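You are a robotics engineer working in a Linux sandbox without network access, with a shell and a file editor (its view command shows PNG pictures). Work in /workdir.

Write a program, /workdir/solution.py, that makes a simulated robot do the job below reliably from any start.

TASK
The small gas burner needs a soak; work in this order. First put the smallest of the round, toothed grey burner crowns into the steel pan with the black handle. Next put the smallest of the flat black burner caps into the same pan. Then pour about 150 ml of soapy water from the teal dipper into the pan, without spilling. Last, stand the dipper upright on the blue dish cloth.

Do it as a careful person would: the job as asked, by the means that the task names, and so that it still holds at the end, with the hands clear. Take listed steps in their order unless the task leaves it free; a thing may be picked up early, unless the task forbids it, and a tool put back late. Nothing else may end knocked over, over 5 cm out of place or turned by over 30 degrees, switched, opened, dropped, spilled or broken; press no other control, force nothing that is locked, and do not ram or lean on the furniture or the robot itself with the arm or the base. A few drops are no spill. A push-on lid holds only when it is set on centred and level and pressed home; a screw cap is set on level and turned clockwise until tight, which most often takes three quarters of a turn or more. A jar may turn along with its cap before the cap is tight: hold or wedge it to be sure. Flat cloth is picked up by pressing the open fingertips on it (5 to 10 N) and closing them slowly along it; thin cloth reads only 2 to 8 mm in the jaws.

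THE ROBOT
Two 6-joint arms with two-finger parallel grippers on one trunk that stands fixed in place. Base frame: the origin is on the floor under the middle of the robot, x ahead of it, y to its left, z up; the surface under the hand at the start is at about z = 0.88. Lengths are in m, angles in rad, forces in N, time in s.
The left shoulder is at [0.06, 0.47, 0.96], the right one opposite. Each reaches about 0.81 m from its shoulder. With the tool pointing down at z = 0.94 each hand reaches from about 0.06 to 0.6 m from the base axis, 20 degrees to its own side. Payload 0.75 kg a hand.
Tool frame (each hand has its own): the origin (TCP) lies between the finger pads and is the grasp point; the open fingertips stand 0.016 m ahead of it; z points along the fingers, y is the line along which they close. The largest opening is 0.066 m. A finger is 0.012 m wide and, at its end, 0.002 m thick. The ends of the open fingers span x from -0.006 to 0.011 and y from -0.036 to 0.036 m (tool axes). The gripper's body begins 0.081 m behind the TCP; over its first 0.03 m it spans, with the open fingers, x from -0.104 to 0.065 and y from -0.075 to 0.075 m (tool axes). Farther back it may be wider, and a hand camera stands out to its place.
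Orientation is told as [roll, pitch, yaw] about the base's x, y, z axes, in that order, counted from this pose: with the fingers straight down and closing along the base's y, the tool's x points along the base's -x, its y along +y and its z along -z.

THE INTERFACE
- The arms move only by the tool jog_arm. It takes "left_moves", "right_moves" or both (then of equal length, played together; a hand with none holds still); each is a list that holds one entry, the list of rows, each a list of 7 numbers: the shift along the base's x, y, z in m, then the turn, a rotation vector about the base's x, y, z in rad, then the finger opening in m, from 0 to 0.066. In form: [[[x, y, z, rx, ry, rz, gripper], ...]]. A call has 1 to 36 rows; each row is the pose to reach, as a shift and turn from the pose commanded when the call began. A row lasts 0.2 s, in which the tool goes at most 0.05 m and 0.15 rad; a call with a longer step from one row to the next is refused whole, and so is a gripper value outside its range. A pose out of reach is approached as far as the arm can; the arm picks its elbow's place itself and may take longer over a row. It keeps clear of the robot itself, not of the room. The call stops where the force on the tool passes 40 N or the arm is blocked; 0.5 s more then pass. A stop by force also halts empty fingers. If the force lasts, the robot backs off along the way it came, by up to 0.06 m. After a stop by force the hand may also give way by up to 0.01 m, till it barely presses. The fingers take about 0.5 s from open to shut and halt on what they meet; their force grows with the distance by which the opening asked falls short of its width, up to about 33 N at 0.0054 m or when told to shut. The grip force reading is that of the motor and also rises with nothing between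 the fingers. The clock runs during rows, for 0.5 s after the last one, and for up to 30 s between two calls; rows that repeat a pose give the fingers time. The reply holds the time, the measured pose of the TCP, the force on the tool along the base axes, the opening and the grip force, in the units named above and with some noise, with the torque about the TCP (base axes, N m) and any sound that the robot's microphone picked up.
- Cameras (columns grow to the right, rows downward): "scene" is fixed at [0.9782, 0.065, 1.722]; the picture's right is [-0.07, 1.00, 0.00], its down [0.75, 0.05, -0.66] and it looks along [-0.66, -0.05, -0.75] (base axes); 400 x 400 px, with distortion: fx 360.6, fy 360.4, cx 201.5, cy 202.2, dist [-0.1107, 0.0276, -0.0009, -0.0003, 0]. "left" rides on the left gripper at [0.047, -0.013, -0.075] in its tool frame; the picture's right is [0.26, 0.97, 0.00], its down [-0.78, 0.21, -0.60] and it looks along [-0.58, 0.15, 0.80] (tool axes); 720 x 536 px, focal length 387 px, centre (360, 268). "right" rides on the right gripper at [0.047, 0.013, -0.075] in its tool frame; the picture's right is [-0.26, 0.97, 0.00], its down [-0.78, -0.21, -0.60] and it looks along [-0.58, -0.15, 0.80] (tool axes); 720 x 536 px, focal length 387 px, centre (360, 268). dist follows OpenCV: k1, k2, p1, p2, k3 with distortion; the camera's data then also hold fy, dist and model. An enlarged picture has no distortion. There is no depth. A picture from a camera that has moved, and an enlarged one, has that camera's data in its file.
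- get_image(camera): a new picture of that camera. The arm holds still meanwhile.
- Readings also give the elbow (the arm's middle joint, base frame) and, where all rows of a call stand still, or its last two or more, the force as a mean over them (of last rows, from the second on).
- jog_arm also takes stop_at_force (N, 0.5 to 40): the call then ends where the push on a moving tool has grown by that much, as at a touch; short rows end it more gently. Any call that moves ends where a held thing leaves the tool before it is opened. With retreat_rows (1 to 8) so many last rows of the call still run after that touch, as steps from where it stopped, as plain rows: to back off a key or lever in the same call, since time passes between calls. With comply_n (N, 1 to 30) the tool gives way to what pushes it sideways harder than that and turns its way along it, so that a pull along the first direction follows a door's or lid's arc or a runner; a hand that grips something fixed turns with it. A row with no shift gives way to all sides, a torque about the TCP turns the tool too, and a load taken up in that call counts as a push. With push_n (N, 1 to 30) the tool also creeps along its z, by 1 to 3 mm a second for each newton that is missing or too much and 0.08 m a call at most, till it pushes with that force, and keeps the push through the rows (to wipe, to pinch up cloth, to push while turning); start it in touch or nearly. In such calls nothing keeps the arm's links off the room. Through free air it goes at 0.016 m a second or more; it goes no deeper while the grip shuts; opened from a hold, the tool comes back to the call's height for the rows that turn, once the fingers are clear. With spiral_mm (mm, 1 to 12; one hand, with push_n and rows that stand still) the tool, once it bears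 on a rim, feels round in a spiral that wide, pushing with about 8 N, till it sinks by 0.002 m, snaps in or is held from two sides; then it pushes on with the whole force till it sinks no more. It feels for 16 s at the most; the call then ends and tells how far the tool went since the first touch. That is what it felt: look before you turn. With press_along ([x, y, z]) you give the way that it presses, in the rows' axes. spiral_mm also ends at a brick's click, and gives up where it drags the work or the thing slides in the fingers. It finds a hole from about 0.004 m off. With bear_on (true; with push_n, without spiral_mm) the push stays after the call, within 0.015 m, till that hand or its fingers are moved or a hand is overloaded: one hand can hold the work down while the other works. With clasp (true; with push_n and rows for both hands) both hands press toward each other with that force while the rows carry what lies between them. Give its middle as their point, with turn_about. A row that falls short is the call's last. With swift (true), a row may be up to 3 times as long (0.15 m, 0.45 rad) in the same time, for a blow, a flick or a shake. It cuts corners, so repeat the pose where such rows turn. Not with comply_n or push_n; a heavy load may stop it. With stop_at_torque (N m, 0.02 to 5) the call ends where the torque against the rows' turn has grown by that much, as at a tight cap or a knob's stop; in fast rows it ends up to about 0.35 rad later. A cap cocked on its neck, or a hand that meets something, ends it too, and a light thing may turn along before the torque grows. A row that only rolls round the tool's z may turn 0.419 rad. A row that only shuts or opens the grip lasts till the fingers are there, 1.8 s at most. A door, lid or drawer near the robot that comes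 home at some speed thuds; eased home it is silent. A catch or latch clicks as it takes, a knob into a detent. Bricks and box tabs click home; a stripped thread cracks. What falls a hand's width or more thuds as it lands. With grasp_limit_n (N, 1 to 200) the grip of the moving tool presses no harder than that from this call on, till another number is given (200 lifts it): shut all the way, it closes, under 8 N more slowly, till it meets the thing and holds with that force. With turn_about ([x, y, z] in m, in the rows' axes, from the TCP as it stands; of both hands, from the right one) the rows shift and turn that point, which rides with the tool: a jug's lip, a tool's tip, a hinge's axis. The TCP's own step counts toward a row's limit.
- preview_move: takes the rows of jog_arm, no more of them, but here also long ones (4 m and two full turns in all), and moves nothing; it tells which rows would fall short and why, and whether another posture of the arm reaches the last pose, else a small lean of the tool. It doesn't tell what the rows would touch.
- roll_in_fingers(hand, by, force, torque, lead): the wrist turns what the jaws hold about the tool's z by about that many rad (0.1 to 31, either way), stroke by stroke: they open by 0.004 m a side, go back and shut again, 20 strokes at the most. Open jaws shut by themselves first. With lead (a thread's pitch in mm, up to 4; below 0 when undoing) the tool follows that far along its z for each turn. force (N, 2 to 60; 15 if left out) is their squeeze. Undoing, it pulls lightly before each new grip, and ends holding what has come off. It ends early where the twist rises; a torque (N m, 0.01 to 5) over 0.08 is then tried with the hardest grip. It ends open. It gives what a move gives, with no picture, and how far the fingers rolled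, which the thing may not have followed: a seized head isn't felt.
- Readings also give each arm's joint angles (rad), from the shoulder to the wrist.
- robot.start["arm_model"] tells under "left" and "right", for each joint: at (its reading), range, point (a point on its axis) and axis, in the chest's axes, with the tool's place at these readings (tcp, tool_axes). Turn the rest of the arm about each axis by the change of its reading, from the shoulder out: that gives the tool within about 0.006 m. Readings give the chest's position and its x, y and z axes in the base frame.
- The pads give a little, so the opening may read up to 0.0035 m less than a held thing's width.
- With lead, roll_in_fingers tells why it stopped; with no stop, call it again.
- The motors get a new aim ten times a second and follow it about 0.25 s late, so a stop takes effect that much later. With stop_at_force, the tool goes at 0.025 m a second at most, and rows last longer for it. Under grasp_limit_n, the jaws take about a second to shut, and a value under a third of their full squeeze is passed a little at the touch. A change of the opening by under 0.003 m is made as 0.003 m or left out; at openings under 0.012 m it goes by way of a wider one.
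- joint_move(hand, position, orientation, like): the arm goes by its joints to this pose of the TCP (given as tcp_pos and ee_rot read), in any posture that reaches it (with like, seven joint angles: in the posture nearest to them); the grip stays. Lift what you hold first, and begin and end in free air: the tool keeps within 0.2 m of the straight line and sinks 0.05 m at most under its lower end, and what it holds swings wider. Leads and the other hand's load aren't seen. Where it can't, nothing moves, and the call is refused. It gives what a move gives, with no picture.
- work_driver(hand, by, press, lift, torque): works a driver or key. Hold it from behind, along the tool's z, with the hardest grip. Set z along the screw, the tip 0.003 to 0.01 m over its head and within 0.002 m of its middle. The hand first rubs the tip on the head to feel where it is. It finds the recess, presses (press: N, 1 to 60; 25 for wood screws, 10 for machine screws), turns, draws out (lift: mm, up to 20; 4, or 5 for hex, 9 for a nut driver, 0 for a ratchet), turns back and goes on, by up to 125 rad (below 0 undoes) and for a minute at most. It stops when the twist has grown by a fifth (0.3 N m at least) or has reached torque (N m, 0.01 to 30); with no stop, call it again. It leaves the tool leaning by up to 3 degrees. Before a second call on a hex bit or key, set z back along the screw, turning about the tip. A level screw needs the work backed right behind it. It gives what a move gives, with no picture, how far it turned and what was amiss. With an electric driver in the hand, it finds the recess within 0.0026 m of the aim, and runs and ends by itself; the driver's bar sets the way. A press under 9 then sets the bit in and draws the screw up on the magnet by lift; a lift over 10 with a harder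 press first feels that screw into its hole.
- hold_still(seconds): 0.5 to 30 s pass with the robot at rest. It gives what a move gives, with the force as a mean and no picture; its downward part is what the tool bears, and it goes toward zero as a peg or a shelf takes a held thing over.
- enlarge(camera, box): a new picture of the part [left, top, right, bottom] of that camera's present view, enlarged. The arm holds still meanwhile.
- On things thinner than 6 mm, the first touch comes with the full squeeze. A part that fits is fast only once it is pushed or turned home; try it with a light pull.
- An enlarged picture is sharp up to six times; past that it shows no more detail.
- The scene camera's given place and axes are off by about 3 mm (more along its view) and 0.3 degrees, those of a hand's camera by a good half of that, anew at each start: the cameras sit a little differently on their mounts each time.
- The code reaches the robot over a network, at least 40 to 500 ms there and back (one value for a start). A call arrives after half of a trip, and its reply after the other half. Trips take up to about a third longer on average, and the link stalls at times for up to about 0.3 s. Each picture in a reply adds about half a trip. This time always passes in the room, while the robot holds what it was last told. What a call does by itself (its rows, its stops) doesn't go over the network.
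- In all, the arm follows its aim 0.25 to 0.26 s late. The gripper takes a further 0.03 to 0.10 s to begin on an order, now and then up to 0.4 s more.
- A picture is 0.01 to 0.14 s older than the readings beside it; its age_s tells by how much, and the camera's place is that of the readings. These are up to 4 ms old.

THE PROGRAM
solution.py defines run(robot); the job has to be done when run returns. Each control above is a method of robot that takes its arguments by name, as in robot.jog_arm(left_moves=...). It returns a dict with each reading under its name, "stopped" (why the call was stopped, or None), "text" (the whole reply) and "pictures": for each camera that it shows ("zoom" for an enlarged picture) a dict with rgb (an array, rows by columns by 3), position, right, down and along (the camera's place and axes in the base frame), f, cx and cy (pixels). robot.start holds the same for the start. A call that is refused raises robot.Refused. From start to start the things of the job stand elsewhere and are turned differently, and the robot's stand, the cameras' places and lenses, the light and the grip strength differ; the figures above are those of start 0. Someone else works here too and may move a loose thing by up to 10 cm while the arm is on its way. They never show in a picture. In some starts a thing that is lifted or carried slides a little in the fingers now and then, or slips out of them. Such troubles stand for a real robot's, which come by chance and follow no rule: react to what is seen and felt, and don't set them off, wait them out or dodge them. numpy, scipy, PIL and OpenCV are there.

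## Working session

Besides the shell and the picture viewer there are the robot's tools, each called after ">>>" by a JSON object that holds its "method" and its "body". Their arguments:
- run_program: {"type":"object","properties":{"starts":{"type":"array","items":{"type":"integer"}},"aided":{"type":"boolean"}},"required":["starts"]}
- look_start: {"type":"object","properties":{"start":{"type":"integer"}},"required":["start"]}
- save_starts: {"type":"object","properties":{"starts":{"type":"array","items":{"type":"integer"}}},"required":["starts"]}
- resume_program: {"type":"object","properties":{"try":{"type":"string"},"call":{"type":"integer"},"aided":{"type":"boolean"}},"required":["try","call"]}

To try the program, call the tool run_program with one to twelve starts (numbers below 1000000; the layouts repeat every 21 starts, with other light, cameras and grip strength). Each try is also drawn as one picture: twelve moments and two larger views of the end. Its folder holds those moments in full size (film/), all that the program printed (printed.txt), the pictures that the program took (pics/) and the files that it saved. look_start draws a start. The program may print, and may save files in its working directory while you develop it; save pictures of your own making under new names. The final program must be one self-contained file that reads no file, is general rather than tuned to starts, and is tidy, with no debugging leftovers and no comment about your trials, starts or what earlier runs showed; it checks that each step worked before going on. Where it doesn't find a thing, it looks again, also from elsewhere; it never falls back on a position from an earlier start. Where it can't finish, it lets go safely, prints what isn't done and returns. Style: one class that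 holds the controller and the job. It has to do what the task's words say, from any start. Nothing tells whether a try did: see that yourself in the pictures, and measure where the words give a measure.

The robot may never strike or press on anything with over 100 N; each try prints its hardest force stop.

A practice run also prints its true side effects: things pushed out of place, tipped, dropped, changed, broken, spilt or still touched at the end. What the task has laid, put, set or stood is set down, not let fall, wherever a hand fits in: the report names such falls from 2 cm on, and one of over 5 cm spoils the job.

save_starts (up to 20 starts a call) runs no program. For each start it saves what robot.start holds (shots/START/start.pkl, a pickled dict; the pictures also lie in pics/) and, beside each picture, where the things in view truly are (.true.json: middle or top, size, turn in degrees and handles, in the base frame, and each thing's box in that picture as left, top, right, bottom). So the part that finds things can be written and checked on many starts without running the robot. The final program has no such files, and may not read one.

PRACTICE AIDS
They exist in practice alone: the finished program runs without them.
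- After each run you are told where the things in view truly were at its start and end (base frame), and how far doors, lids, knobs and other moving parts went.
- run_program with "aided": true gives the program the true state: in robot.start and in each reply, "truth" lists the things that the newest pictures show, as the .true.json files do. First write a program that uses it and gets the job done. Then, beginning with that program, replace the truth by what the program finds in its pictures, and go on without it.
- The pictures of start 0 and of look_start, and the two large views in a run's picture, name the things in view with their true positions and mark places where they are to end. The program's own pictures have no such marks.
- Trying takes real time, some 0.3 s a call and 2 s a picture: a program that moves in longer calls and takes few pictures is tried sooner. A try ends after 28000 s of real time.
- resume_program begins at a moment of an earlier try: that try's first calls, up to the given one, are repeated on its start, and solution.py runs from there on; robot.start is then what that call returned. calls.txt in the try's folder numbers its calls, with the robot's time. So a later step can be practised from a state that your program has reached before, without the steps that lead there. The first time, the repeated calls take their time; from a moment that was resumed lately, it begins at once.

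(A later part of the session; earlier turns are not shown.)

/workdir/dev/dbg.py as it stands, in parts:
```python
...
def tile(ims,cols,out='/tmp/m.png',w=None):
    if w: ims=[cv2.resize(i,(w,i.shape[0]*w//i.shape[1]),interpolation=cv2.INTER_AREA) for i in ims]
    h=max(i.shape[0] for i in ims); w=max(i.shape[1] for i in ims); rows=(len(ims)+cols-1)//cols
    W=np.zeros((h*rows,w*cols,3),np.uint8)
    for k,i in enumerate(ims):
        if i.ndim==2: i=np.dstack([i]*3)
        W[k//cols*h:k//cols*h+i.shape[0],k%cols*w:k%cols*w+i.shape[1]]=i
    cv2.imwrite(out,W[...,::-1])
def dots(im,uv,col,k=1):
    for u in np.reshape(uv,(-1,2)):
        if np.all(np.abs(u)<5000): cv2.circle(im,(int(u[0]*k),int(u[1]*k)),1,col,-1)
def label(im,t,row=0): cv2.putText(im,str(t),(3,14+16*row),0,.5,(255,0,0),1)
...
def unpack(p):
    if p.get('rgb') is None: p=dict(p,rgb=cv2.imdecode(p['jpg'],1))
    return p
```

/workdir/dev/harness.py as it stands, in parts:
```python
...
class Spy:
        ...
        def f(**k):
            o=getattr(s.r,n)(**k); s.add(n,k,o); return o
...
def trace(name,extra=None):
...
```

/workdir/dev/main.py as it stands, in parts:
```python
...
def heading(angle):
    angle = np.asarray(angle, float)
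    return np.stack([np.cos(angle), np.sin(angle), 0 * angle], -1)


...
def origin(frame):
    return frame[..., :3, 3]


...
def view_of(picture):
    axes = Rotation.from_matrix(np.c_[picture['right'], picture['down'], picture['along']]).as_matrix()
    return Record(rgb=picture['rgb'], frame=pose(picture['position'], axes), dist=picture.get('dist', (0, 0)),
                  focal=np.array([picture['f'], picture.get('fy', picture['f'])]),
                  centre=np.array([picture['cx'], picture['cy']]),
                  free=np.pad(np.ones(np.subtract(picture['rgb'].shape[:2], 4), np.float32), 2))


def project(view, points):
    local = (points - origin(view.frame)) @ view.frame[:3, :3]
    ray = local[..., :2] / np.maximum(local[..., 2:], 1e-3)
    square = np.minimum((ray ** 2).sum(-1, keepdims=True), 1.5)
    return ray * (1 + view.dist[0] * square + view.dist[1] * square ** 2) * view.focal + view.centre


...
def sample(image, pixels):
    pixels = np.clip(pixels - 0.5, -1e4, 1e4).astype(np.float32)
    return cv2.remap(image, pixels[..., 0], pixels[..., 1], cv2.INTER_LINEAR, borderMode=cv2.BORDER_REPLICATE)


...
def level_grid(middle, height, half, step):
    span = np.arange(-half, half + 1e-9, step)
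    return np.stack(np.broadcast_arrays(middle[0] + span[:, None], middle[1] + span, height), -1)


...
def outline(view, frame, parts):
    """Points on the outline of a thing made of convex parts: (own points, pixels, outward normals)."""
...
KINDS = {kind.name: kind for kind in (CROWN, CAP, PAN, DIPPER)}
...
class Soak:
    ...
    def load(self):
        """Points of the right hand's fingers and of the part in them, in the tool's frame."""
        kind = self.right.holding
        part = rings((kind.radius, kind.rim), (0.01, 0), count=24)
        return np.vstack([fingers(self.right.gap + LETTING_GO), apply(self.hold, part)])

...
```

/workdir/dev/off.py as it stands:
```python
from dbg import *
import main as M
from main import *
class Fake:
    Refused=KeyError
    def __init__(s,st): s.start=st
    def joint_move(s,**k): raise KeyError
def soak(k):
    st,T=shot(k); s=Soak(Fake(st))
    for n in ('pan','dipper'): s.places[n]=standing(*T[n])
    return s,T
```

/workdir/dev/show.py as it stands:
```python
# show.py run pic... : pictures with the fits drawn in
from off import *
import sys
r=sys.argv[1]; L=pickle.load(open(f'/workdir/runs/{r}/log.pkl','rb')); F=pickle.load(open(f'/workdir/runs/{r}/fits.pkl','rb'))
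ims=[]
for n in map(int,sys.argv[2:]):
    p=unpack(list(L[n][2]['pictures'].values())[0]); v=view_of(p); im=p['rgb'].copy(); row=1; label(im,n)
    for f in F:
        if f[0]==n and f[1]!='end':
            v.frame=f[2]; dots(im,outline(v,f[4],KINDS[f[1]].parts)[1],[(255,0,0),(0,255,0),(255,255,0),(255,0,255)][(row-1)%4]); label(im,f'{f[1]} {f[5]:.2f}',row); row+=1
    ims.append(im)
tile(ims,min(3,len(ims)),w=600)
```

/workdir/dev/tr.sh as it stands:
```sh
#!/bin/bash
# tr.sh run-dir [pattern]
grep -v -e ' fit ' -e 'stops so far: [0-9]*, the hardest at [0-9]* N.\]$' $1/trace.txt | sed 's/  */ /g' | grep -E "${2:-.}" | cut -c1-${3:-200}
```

```bash
cd /workdir/dev; grep -E 'pic (9[3-9]|10[0-3]) |\[(6[4-9]|70|8[2-9]|9[0-9]|10[0-3])-' ../runs/035_start136/trace.txt | sed 's/  */ /g' | cut -c1-170; sed -n 94,105p ../runs/035_start136/calls.txt
```

```text
 [64-64 t128 c0.0] move(right, <[ 0.3357 -0.2717 0.9124] y-135 l14.3>, 0.5, 0.003) -> None miss [ 0.4 0.5 -0.2] [-0.2 0. 0.4] F [0.0, 0.3, 4.8] m 0.76
 [65-65 t128 c0.2] sight(right, cap) -> True err [nan nan nan] yaw 0.2 dq [ 0.2 0.6 -1. 0.5 0.8 -1.1] T [-0.3 -3.2 1.1] m [ 0.1 1.5 -0.9]
 [66-66 t130 c0.0] move(right, <[ 0.3356 -0.2714 0.9086] y-135 l14.3>, 0.3, 0.0012) -> None miss [-0.1 0.2 -0.4] [0. 0.2 0.2] F [2.7, 2.0, 6.5] m 0.78
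 [67-67 t132 c0.0] move(right, <[ 0.3356 -0.2714 0.8926] y-135 l14.3>, 0.3) -> None miss [0.7 0.1 5.1] [-0.1 -0.5 -1.1] F [6.2, 4.4, 19.4] m 0.82
 [68-68 t134 c0.0] move(right, <[ 0.3356 -0.2714 0.8926] y-135 l14.3>, 0.3) -> None miss [ 0.5 -0.1 4.7] [ 0. -0.7 -0.7] F [0.0, 2.0, 27.6] m 0.83
 [69-69 t134 c0.0] grip(right, 0) -> None gap 0.0622 F [2.0, 2.0, 0.9] z 0.8979
 [70-70 t136 c0.0] grip(right, 0.066) -> None gap 0.066 F [2.7, 2.6, 0.2] z 0.8975
 [82-82 t159 c0.2] sight(right, cap) -> True err [nan nan nan] yaw 0.0 dq [ 0.1 0.6 -1. 0.5 0.9 -1. ] T [-0.4 -2.1 1.3] m [ 0.1 1.9 -0.9]
 [83-84 t162 c0.0] move(right, <[ 0.3372 -0.2731 0.9086] y-135 l14.3>, 0.3, 0.0012) -> None miss [-0.5 0.4 -0.5] [ 0. -0. -0.1] F [-10.7, -9.6, -1.5] m 0.79
 [85-85 t164 c0.0] move(right, <[ 0.3372 -0.2731 0.8926] y-135 l14.3>, 0.3) -> None miss [ 1. -0. 4.7] [-0.5 -0.5 -0.5] F [1.5, 1.5, 16.9] m 0.82
 [86-86 t166 c0.0] grip(right, 0) -> None gap 0.0525 F [1.5, 1.4, 17.3] z 0.8979
 [87-87 t167] follow at [ 0.3386 -0.2732 0.9159] miss [-0.7 0.5 -7.1] q3 1.82 gap 0.0525
 [87-87 t167 c0.0] move(right, <[ 0.3392 -0.2737 0.9229] y-136 l14.1>, 0.6, None) -> None miss [-0.7 0.5 -7.1] [-0.2 0.9 0.5] F [0.1, 0.0, -9.5] m 0.75
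 [88-87 t167 c0.9] plan_setting(cap) -> <[ 0.4665 -0.0595 0.9233] y2 l17.2> 
 [88-87 t167 c0.1] low_way(<[ 0.4469 -0.0601 0.9433] y2 l17.2>) -> . low 33 of 51
 [88-88 t175] follow at [ 0.3836 -0.2135 0.9327] miss [-0.2 1.2 -1.8] q3 1.54 gap 0.0525
 [89-89 t175 c0.2] look_for(pan, [ 0.4419 -0.0615 0.88 ], 0.12) -> True err [nan nan nan] yaw 0.8
 [89-89 t175 c0.2] check_place(pan, 0.006) -> None 
 [88-90 t178] set_in_pan(cap) !! the cap slipped out of the hand
 [91-92 t192 c0.0] travel(right, <[ 0.26 -0.47 1.13] y180 l0.0>) -> None miss [2.7 1.9 1. ] [ 0. 1.4 -0.2] F [9.9, 1.1, 6.4] m 0.28
[91-92 t192 c0.0] draw_back() -> None 
 [93-93 t194 c0.0] grip(right, 0.066) -> None gap 0.0658 F [8.3, -1.9, 5.4] z 1.1310
 [94-94 t200 c0.0] travel(right, <[ 0.3877 -0.1195 1.0703] y-133 l8.6>) -> None miss [ 3.2 -4.3 5.1] [-0. 0. -0.1] F [-11.9, -13.1, -8.0] m 0.54
 . fit pan pic 95 <[ 0.4385 -0.0623 0.8826] y1 l2.7> share 0.77
 . fit pan pic 95 <[ 0.4392 -0.0613 0.8815] y-0 l1.9> share 0.85
 [95-95 t200 c0.2] sight(right, pan) -> True err [nan nan nan] yaw -0.4 dq [ 0.2 0.6 -1. 0.4 0.9 -1.1] T [-0.4 -2. 1.6] m [ 0.1 1.8 -0.9]
 . fit cap pic 96 <[ 0.4519 -0.0534 0.8777] y-1 l12.6> share 0.75
 . fit cap pic 96 <[ 0.3945 -0.1028 0.8839] y-2 l22.0> share 0.17
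 . fit cap pic 96 <[ 0.4116 -0.0252 0.8838] y-0 l5.7> share 0.17
 [97-97 t206 c0.0] travel(right, <[ 0.4408 -0.1279 1.0757] y-64 l8.6>) -> None miss [1.7 0.7 1.5] [ 1.4 -1.3 -0.1] F [-18.0, -14.8, -11.5] m 0.50
 . fit pan pic 98 <[ 0.4394 -0.0572 0.8794] y-3 l2.2> share 0.65
 . fit pan pic 98 <[ 0.4309 -0.1156 0.8791] y21 l0.1> share 0.08
 . fit pan pic 98 <[ 0.4401 -0.0566 0.8791] y-1 l1.9> share 0.70
 [98-98 t206 c0.3] sight(right, pan) -> True err [nan nan nan] yaw -0.5 dq [ 0.1 0.6 -1.1 0.4 0.9 -1.2] T [-0.5 -1.9 1.4] m [ 0.2 2. -0.9]
 . fit cap pic 99 <[ 0.4446 -0.0532 0.8818] y-2 l23.2> share 0.80
 [100-101 t217 c0.0] travel(right, <[ 0.3736 -0.0607 1.0747] y158 l8.6>) -> None miss [1.2 0.2 0.6] [0.7 1.5 0.2] F [6.8, 6.5, 7.9] m 0.42
 . fit pan pic 102 <[ 0.4396 -0.0613 0.8801] y-0 l0.8> share 0.86
 . fit pan pic 102 <[ 0.5524 -0.1407 0.8771] y-45 l0.5> share 0.11
 . fit pan pic 102 <[ 0.4392 -0.0615 0.8805] y-2 l1.0> share 0.91
 [102-102 t217 c0.3] sight(right, pan) -> True err [nan nan nan] yaw -1.4 dq [ 0.1 0.6 -1. 0.4 0.9 -1.3] T [-0.3 -1.8 1.5] m [ 0.3 2.2 -1. ]
 . fit cap pic 103 <[ 0.4482 -0.0612 0.8855] y-0 l16.1> share 0.77
 . fit cap pic 103 <[ 0.4131 -0.0785 0.887 ] y0 l3.7> share 0.18
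 [93-103 t217 c1.2] lies_in_pan(cap) -> True err [nan nan nan] yaw -0.4 true rel [nan nan nan] tilt None pan [nan nan nan]
[93-103 t217 c1.2] put_in_pan(cap) -> None 
94 199.6 s jog_arm
95 199.7 s get_image
96 200.1 s get_image
97 205.7 s jog_arm
98 205.8 s get_image
99 206.2 s get_image
100 211.6 s jog_arm
101 216.8 s jog_arm
102 216.9 s get_image
103 217.3 s get_image
104 224.1 s jog_arm
105 225.7 s jog_arm
```

```bash
cd /workdir/dev; cat > crop.py <<'E'
# crop.py run:pic ... : the pan in hand pictures, enlarged, with the best part fit
from off import *
import sys
ims=[]
for a in sys.argv[1:]:
    r,n=a.split(':'); n=int(n); L=pickle.load(open(f'/workdir/runs/{r}/log.pkl','rb')); F=pickle.load(open(f'/workdir/runs/{r}/fits.pkl','rb'))
    p=unpack(list(L[n][2]['pictures'].values())[0]); v=view_of(p); fs=[f for f in F if f[0]==n and f[1]!='end']; f=max(fs,key=lambda f:f[5]); v.frame=f[2]
    c=project(v,origin(f[4])).astype(int); h=90
    im=cv2.copyMakeBorder(p['rgb'],h,h,h,h,0)[c[1]:c[1]+2*h,c[0]:c[0]+2*h]; im=cv2.resize(im,None,fx=3,fy=3,interpolation=cv2.INTER_CUBIC)
    im=np.uint8(255*(im/255)**.6)
    dots(im,outline(v,f[4],KINDS[f[1]].parts)[1][::2]-c+h,(255,0,0),3); label(im,f'{r[-8:]}:{n} {f[1]} {f[5]:.2f}'); ims.append(im)
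tile(ims,min(3,len(ims)))
E
python crop.py 035_start136:96 035_start136:99 035_start136:103 035_start136:53 2>&1 | tail -1; grep -E "fit (crown|cap) pic|lies_in" ../runs/035_start136/trace.txt | sed 's/  */ /g' | grep -B4 lies_in | cut -c1-100
```

```text
IndexError: list index out of range
 . fit crown pic 38 <[ 0.2201 -0.0647 0.8809] y-0 l0.2> share 0.12
 . fit crown pic 38 <[ 0.3186 -0.1229 0.8816] y-0 l0.1> share 0.93
 . fit crown pic 55 <[ 0.4414 -0.0607 0.8941] y-1 l16.6> share 0.78
 . fit crown pic 55 <[ 0.3878 -0.1067 0.8806] y-2 l19.5> share 0.23
 [51-55 t115 c0.4] lies_in_pan(crown) -> True err [nan nan nan] yaw 0.0 true rel [nan nan nan] tilt 
--
 . fit cap pic 96 <[ 0.4116 -0.0252 0.8838] y-0 l5.7> share 0.17
 . fit cap pic 99 <[ 0.4446 -0.0532 0.8818] y-2 l23.2> share 0.80
 . fit cap pic 103 <[ 0.4482 -0.0612 0.8855] y-0 l16.1> share 0.77
 . fit cap pic 103 <[ 0.4131 -0.0785 0.887 ] y0 l3.7> share 0.18
 [93-103 t217 c1.2] lies_in_pan(cap) -> True err [nan nan nan] yaw -0.4 true rel [nan nan nan] tilt 
```

```bash
cd /workdir/dev; python crop.py 035_start136:96 035_start136:99 035_start136:103 035_start136:55
```

```text
(no output)
```

View /tmp/m.png

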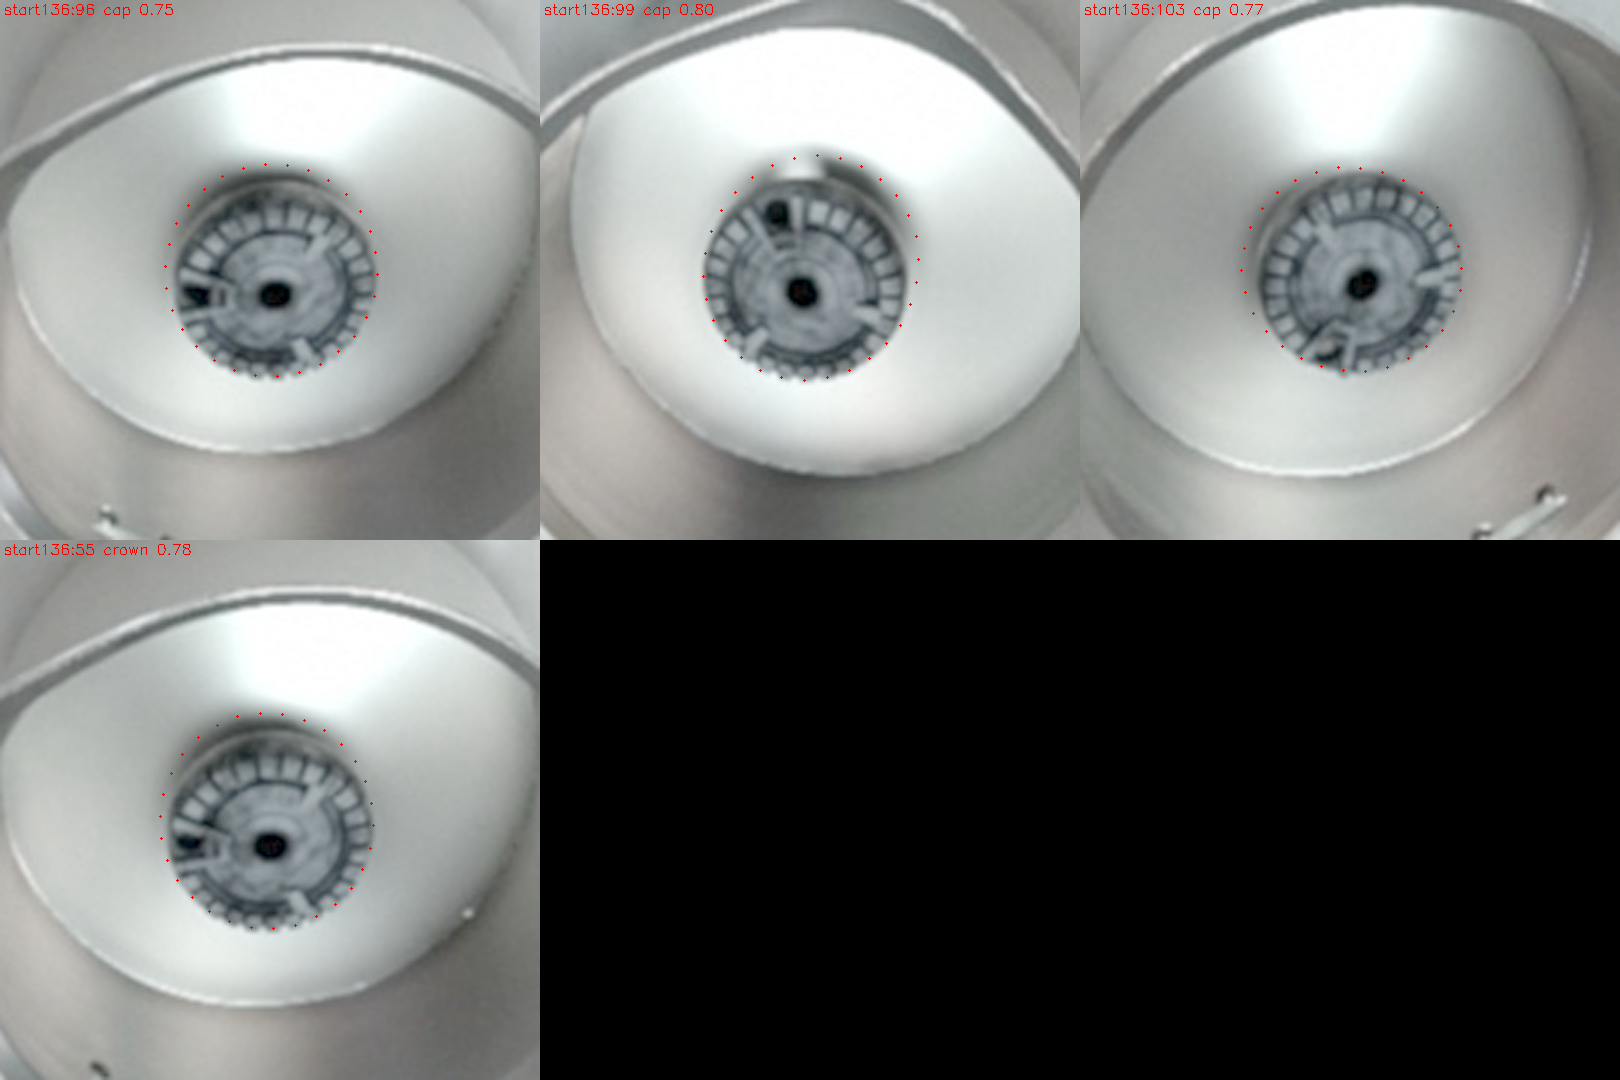

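```bash
cd /workdir/dev; for k in 132 139; do echo == $k; ./tr.sh ../runs/035_start$k 'watch_|bring|carry|gauge|tip\(|>>|grip\(left|plan_pour|lies_in|pick\(' 170 | sed -E 's/ c[0-9.]+\]/]/' | head -42; done
```

```text
== 132
 [26-40 t73] pick(crown) -> None 
 [51-55 t111] lies_in_pan(crown) -> True err [nan nan nan] yaw 0.0 true rel [nan nan nan] tilt None pan [nan nan nan]
 [56-71 t139] pick(cap) -> None 
 >> 74 stopped in row 10 (right hand): the held thing left the tool; the commanded pose is now the measured one ['stopped in row 10 (right hand): the held thing left the 
 [77-80 t168] lies_in_pan(cap) -> True err [nan nan nan] yaw 0.2 true rel [nan nan nan] tilt None pan [nan nan nan]
 [82-82 t178] grip(left, 0.066) -> None gap 0.0659 F [0.9, -0.7, -0.1] z 1.1317
 [101-101 t220] grip(left, 0) -> None gap 0.0196 F [13.4, -5.1, 0.1] z 0.9362
 [102-102 t220] watch_dipper() -> view D <[0.2899 0.3072 0.8791] y-11 l0.6> gap 0.0196
 [104-104 t223] watch_dipper() -> view D <[0.2954 0.3059 0.8994] y-11 l4.1> gap 0.0192
 [105-104 t223] plan_pour() -> 0.3491 
 [106-107 t235] bring([..], 0.6) -> None D <[0.2875 0.2193 0.9062] y59 l0.1> gap 0.02
 [109-109 t243] bring([..], 0.6) -> None D <[0.3062 0.1128 0.9021] y110 l0.8> gap 0.02
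 [111-111 t247] bring([..], 0.6) -> None D <[0.3179 0.088 0.971 ] y110 l0.6> gap 0.02
 [113-113 t250] bring([..], 0.6) -> None D <[0.3689 0.0031 0.9725] y110 l0.0> gap 0.02
 [105-113 t250] carry(<[0.3683 0.0033 0.972 ] y110 l0.0>) -> None D <[0.3689 0.0031 0.9725] y110 l0.0> gap 0.02
 [114-114 t250] watch_dipper() -> view D <[0.3717 0.0092 0.9697] y110 l2.1> gap 0.02
 [118-118 t256] watch_dipper() -> view D <[0.3684 0.0044 0.973 ] y110 l0.2> gap 0.02
 [117-118 t256] gauge(0.3491) -> 560.5 poured 0 held_back -291
 [119-119 t260] bring([..], 0.5) -> None D <[0.3705 0.0032 0.9793] y110 l18.3> gap 0.02
 [120-120 t260] watch_dipper() -> view D <[0.3709 0.0027 0.9814] y110 l17.7> gap 0.02
 [123-124 t273] bring([..], 0.1) -> None D <[0.3766 0.0063 0.9935] y110 l30.4> gap 0.02
 [126-126 t280] watch_dipper() -> view D <[0.3756 0.0059 0.9945] y109 l29.7> gap 0.02
 [127-127 t283] bring([..], 0.5) -> None D <[0.3694 0.0053 0.9821] y110 l18.0> gap 0.02
 [129-129 t289] bring([..], 0.5) -> None D <[0.3676 0.0026 0.9731] y109 l0.4> gap 0.02
 [119-129 t289] tip(0.3491, 0.3172, 0.5343) -> None tipped 29.74
 [130-130 t289] watch_dipper() -> view D <[0.3707 0.0034 0.9715] y111 l0.6> gap 0.02
 [134-134 t294] watch_dipper() -> view D <[0.3685 0.0038 0.971 ] y110 l0.2> gap 0.02
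 [133-134 t294] gauge(0.3491) -> 424.6 poured 136 held_back 101
 [135-135 t299] bring([..], 0.5) -> None D <[0.3749 0.0043 0.9862] y111 l26.0> gap 0.0204
 [136-136 t299] watch_dipper() -> view D <[0.374 0.0068 0.9827] y108 l21.7> gap 0.0204
 [139-139 t307] bring([..], 0.1) -> None D <[0.3752 0.005 0.9914] y110 l30.2> gap 0.0204
 [141-141 t313] watch_dipper() -> view D <[0.3756 0.0041 0.9917] y109 l29.7> gap 0.0204
 [142-142 t316] bring([..], 0.5) -> None D <[0.3723 0.0069 0.9865] y110 l25.2> gap 0.0204
 [144-144 t323] bring([..], 0.5) -> None D <[0.3682 0.0037 0.9736] y109 l0.4> gap 0.0204
 [135-144 t323] tip(0.3491, 0.4391, 0.532) -> None tipped 29.74
 [145-145 t323] watch_dipper() -> view D <[0.3712 0.0047 0.9729] y110 l0.3> gap 0.0204
 [149-149 t328] watch_dipper() -> view D <[0.3684 0.0033 0.9721] y110 l0.1> gap 0.0204
 [148-149 t328] gauge(0.3491) -> 413.5 poured 147 held_back 90
 [152-152 t332] bring([..], 0.6) -> None D <[0.3881 0.0171 0.9716] y113 l0.1> gap 0.0204
 [154-154 t335] bring([..], 0.6) -> None D <[0.4069 0.0329 1.0004] y115 l0.3> gap 0.0204
 [156-156 t343] bring([..], 0.6) -> None D <[0.6358 0.2066 0.9269] y150 l0.7> gap 0.0207
 [151-156 t343] carry(<[0.636 0.206 0.93 ] y150 l0.0>) -> None D <[0.6358 0.2066 0.9269] y150 l0.7> gap 0.0207
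== 139
 [26-41 t66] pick(crown) -> None 
 [50-54 t106] lies_in_pan(crown) -> True err [nan nan nan] yaw 0.0 true rel [nan nan nan] tilt None pan [nan nan nan]
 [55-69 t130] pick(cap) -> None 
 >> 72 stopped in row 9 (right hand): the held thing left the tool; the commanded pose is now the measured one ['stopped in row 9 (right hand): the held thing left the to
 [74-84 t174] lies_in_pan(cap) -> False true rel [nan nan nan] tilt None pan [nan nan nan]
 [85-102 t210] pick(cap) -> None 
 [110-114 t239] lies_in_pan(cap) -> True err [nan nan nan] yaw 0.0 true rel [nan nan nan] tilt None pan [nan nan nan]
 [116-116 t247] grip(left, 0.066) -> None gap 0.066 F [-0.7, 0.1, -0.1] z 1.1306
 [137-137 t289] grip(left, 0) -> None gap 0.0185 F [4.7, -1.2, -0.2] z 0.9369
 [138-138 t289] watch_dipper() -> view D <[0.2842 0.1798 0.8798] y21 l0.8> gap 0.0185
 [140-140 t293] watch_dipper() -> view D <[0.2854 0.1801 0.9044] y21 l1.6> gap 0.0185
 [141-140 t293] plan_pour() -> 0.5236 
 [142-142 t301] bring([..], 0.6) -> None D <[0.3028 0.1212 0.9065] y63 l0.3> gap 0.0185
 [144-144 t308] bring([..], 0.6) -> None D <[0.3226 0.0476 0.9069] y113 l0.4> gap 0.0185
 [146-146 t311] bring([..], 0.6) -> None D <[0.3296 0.0292 0.9692] y120 l0.2> gap 0.0185
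 [148-148 t316] bring([..], 0.6) -> None D <[ 0.3657 -0.1038 0.9715] y120 l0.3> gap 0.0185
 [141-148 t316] carry(<[ 0.3678 -0.1028 0.972 ] y120 l0.0>) -> None D <[ 0.3657 -0.1038 0.9715] y120 l0.3> gap 0.0185
 [149-149 t316] watch_dipper() -> view D <[ 0.3718 -0.1006 0.9757] y122 l0.3> gap 0.0185
 [153-153 t321] watch_dipper() -> view D <[ 0.3662 -0.102 0.9704] y120 l0.2> gap 0.0185
 [152-153 t321] gauge(0.5236) -> 564.9 poured 0 held_back -287
 [154-154 t324] bring([..], 0.5) -> None D <[ 0.3714 -0.1028 0.9852] y120 l18.3> gap 0.0185
 [155-155 t324] watch_dipper() -> view D <[ 0.3717 -0.103 0.9867] y120 l18.3> gap 0.0185
 [158-159 t337] bring([..], 0.1) -> None D <[ 0.3767 -0.0986 0.9927] y120 l30.5> gap 0.0183
 [161-161 t344] watch_dipper() -> view D <[ 0.3793 -0.0998 0.9963] y120 l30.1> gap 0.0183
 [162-162 t347] bring([..], 0.5) -> None D <[ 0.369 -0.0996 0.9807] y120 l17.9> gap 0.0183
 [164-164 t353] bring([..], 0.5) -> None D <[ 0.3675 -0.1031 0.9719] y120 l0.3> gap 0.0183
 [154-164 t353] tip(0.5236, 0.313, 0.5303) -> None tipped 30.09
 [165-165 t353] watch_dipper() -> view D <[ 0.3676 -0.0999 0.9667] y121 l1.7> gap 0.0183
 [169-169 t358] watch_dipper() -> view D <[ 0.3674 -0.102 0.9719] y120 l0.2> gap 0.0183
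 [168-169 t358] gauge(0.5236) -> 438.7 poured 126 held_back 122
 [170-170 t363] bring([..], 0.5) -> None D <[ 0.3738 -0.1011 0.9885] y120 l25.7> gap 0.0183
 [171-171 t363] watch_dipper() -> view D <[ 0.3754 -0.102 0.993 ] y120 l25.6> gap 0.0183
 [174-174 t371] bring([..], 0.1) -> None D <[ 0.374 -0.0991 0.9924] y120 l31.4> gap 0.0183
 [176-176 t378] watch_dipper() -> view D <[ 0.3756 -0.0999 0.9949] y120 l31.4> gap 0.0183
 [177-177 t380] bring([..], 0.5) -> None D <[ 0.372 -0.0999 0.9858] y120 l25.3> gap 0.0183
 [179-179 t387] bring([..], 0.5) -> None D <[ 0.3673 -0.1018 0.9714] y120 l0.3> gap 0.0183
 [170-179 t387] tip(0.5236, 0.4452, 0.5472) -> None tipped 31.41
 [180-180 t387] watch_dipper() -> view D <[ 0.3683 -0.0975 0.9649] y121 l2.3> gap 0.0183
 [184-184 t392] watch_dipper() -> view D <[ 0.3678 -0.1052 0.9751] y119 l0.2> gap 0.0183
 [183-184 t392] gauge(0.5236) -> 414.2 poured 151 held_back 123
 [187-187 t396] bring([..], 0.6) -> None D <[ 0.3762 -0.0969 0.9745] y120 l0.2> gap 0.0183
 [189-189 t399] bring([..], 0.6) -> None D <[ 0.4057 -0.0745 0.9737] y126 l0.1> gap 0.0183
```

```bash
cd /workdir/dev; ls ../runs/035_start139 ../runs/035_start139/film; for d in ../runs/02[4-9]_* ../runs/03[0-9]_*; do [ -f $d/trace.txt ] && echo "$(basename $d) $(grep -E 'gauge\(.* -> ' $d/trace.txt | sed -E 's/.*-> ([0-9.]+) poured (-?[0-9]+).*/\2/' | tr '\n' ' ')"; done | awk 'NF>3'; python show.py 035_start139 161 169 176 184 153 189 2>&1 | tail -1
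```

```text
../runs/035_start139:
calls.txt
film
film.png
fits.pkl
jogs.pkl
log.pkl
pics
printed.txt
solution.py
trace.txt

../runs/035_start139/film:
00_0s.png
01_11s.png
02_34s.png
03_63s.png
04_91s.png
05_120s.png
06_156s.png
07_194s.png
08_246s.png
09_311s.png
10_392s.png
11_430s.png
024_start40 0 133 149 
024_start52 0 113 158 
026_start55 0 128 160 
026_start59 0 127 127 147 
026_start60 0 134 148 
026_start61 0 135 158 
026_start62 0 131 144 
026_start64 0 124 160 
026_start65 0 117 160 
026_start66 0 132 150 
029_start100 0 128 147 
029_start105 0 126 146 
029_start106 0 134 146 
029_start107 0 132 144 
029_start108 0 133 144 
029_start109 0 133 149 
030_start112 0 124 160 
030_start114 0 129 139 
030_start116 0 132 151 
030_start118 0 128 150 
030_start123 0 118 145 
032_start120 0 128 168 
035_start131 0 135 140 
035_start132 0 136 147 
035_start133 0 107 151 
035_start134 0 136 143 
035_start136 0 126 171 
035_start138 0 129 148 
035_start139 0 126 151 
035_start140 0 128 154 
035_start141 0 127 156 
IndexError: list index out of range
```

View /workdir/runs/035_start139/film.png

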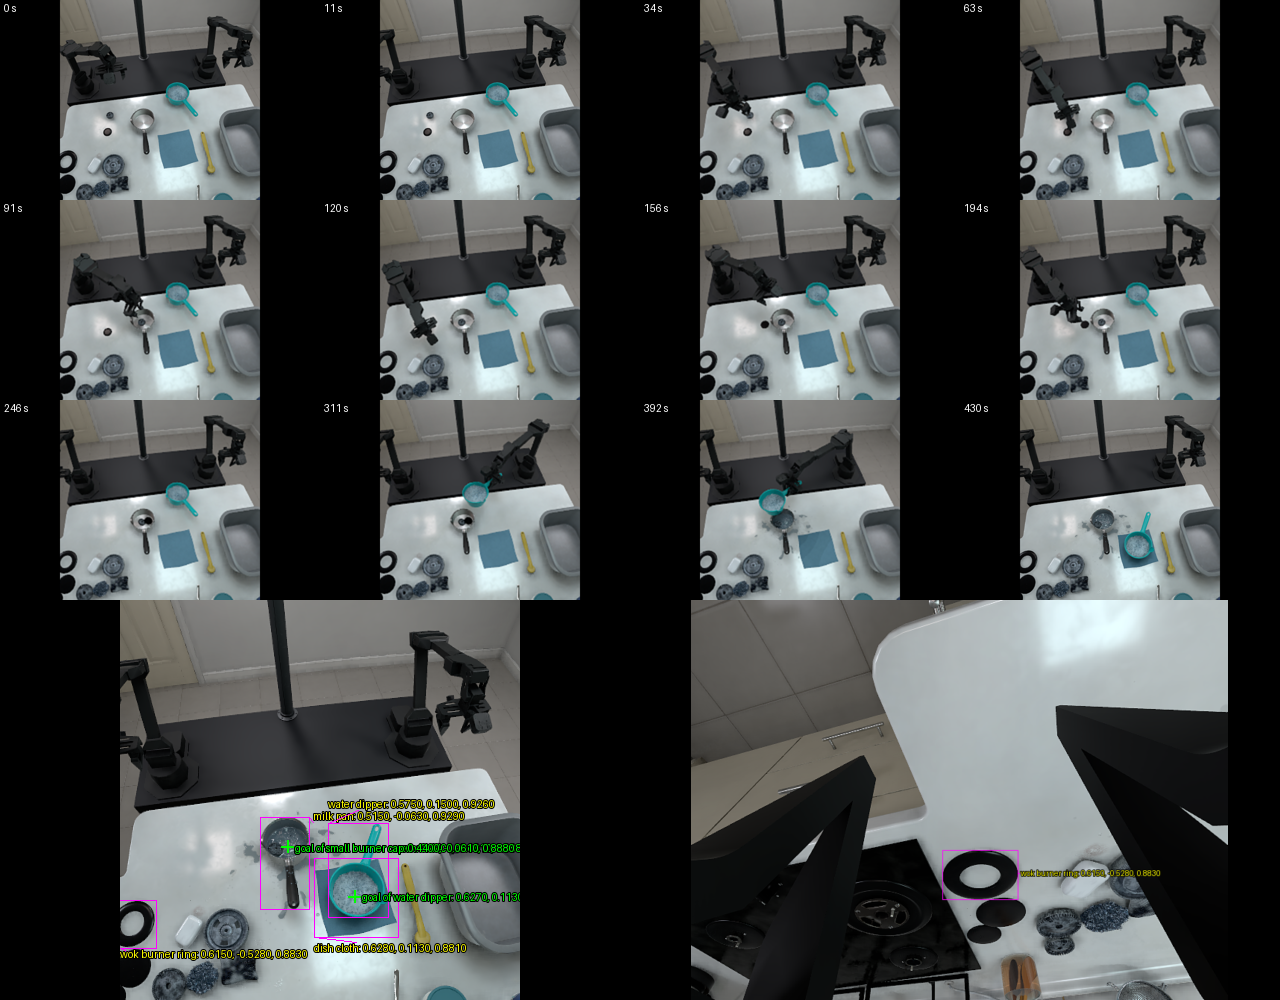

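```bash
cd /workdir/dev; cat > inpan.py <<'E'
# inpan.py runs... : the last look into the pan, turned so that base x points down
from off import *
import sys,glob,re
ims=[]
for d in sorted(sum([glob.glob(f'/workdir/runs/{p}*') for p in sys.argv[1:]],[])):
    L=pickle.load(open(d+'/log.pkl','rb')); F=pickle.load(open(d+'/fits.pkl','rb')); T=open(d+'/trace.txt').read()
    ns=[int(m) for m in re.findall(r'\[\d+-(\d+) t\d+ c[\d.]+\] lies_in_pan\(cap\) -> True',T)]
    if not ns: continue
    n=ns[-1]; v=view_of(unpack(L[n][2]['pictures']['right'])); v.frame=[f for f in F if f[0]==n][0][2]
    pan=origin([f for f in F if f[1]=='pan' and f[0]<n and f[5]>.5][-1][4])
    g=level_grid(pan,.895,.075,.0004); im=sample(v.rgb,project(v,g)); im=np.uint8(255*(im/255)**.7)
    az=re.findall(r'plan_pour\(\) -> (\S+)',T); az=float(az[-1]) if az else 0
    for t,c in ((-.024,(255,0,0)),(.04,(0,255,0))):
        p=(heading(az)*t+.075)/.0004; cv2.circle(im,(int(p[1]),int(p[0])),4,c,-1)
    label(im,d[-12:]); ims.append(im)
tile(ims,min(4,len(ims)))
E
python inpan.py 035
```

```text
(no output)
```

View /tmp/m.png

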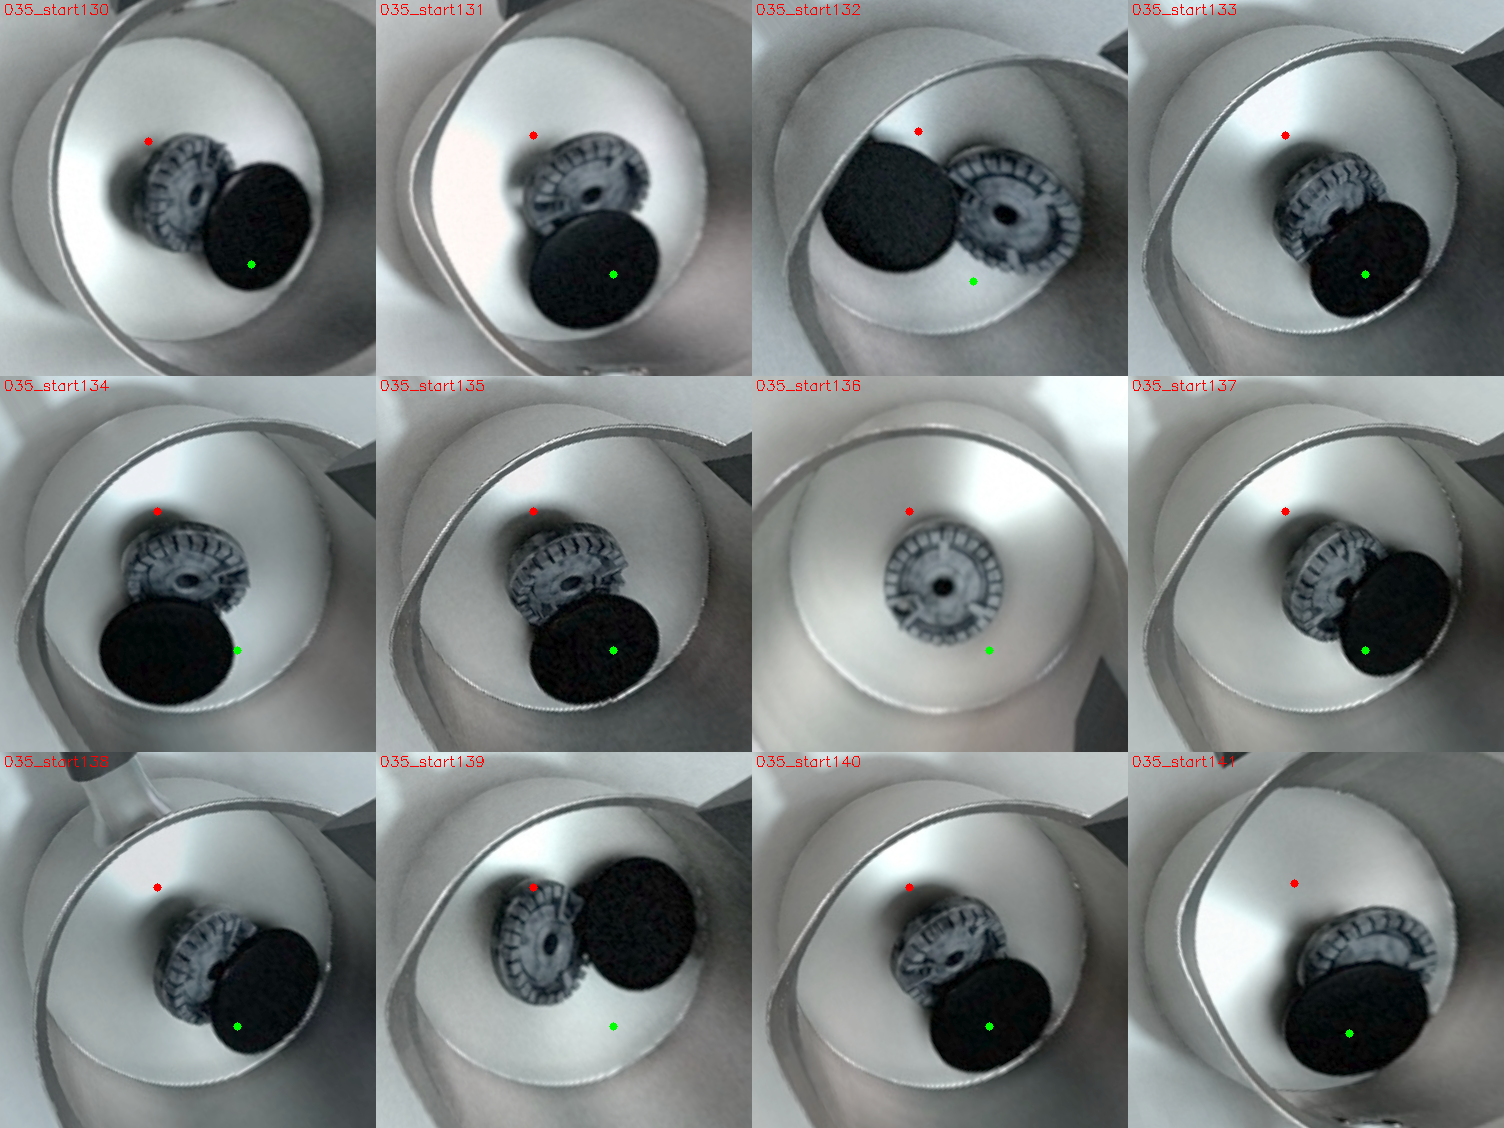

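```bash
cd /workdir/dev; cat > raw.py <<'E'
from off import *
import sys
ims=[]
for a in sys.argv[1:]:
    r,ns=a.split(':'); L=pickle.load(open(f'/workdir/runs/{r}/log.pkl','rb'))
    for n in map(int,ns.split(',')):
        im=unpack(list(L[n][2]['pictures'].values())[0])['rgb'].copy(); im=cv2.resize(im,(450,450*im.shape[0]//im.shape[1]),interpolation=cv2.INTER_AREA); label(im,f'{r[-8:]}:{n} t{L[n][2].get("time_s",0):.0f}'); ims.append(im)
tile(ims,min(4,len(ims)))
E
python raw.py 035_start139:157,161,165,173,176,180,186,-1 035_start132:126,132,141,-1; grep -n "water gets\|flat\|splash" fix*.py exp*.py main_v*.py | head
```

```text
fix11.py:62:        on it, so that the water gets under both. The hand leans, so that its widening fingers pass the rim."""
fix13.py:27:        """A flat cap comes off the table by the very fingertips. To hold it safely over the pan's rim,
main_v4.py:845:        on it, so that the water gets under both. The hand leans, so that its widening fingers pass the rim."""
main_v5.py:856:        on it, so that the water gets under both. The hand leans, so that its widening fingers pass the rim."""
main_v6.py:862:        on it, so that the water gets under both. The hand leans, so that its widening fingers pass the rim."""
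main_v7.py:863:        on it, so that the water gets under both. The hand leans, so that its widening fingers pass the rim."""
main_v8.py:868:        on it, so that the water gets under both. The hand leans, so that its widening fingers pass the rim."""
```

View /tmp/m.png

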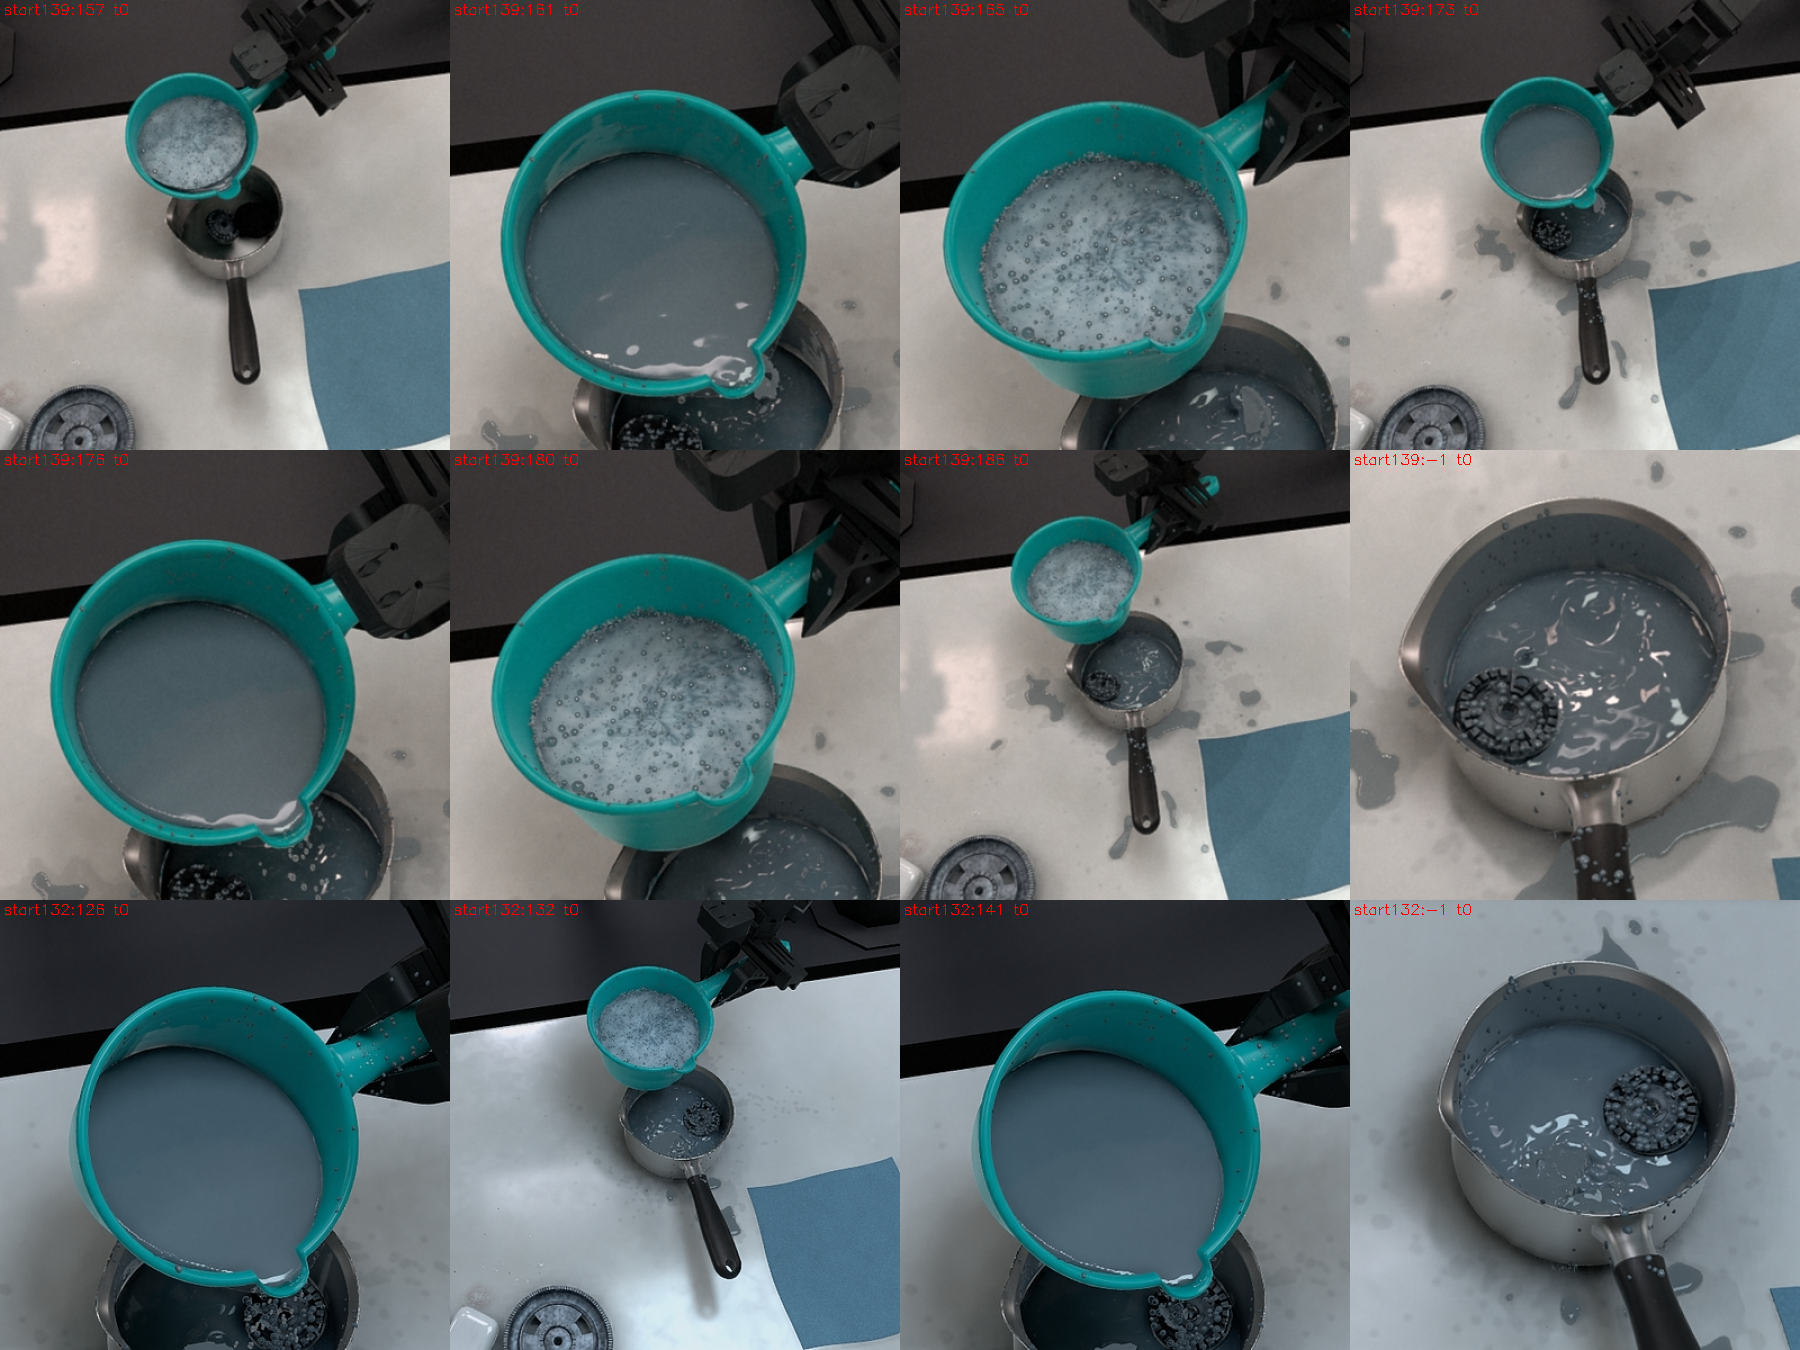

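```bash
cd /workdir/dev; sed -i 's/tile(ims,min(4,len(ims)))/tile(ims,min(8,len(ims)),w=230)/' inpan.py; python inpan.py 024 026 027 029 030 032 2>&1 | tail -3
```

```text
(no output)
```

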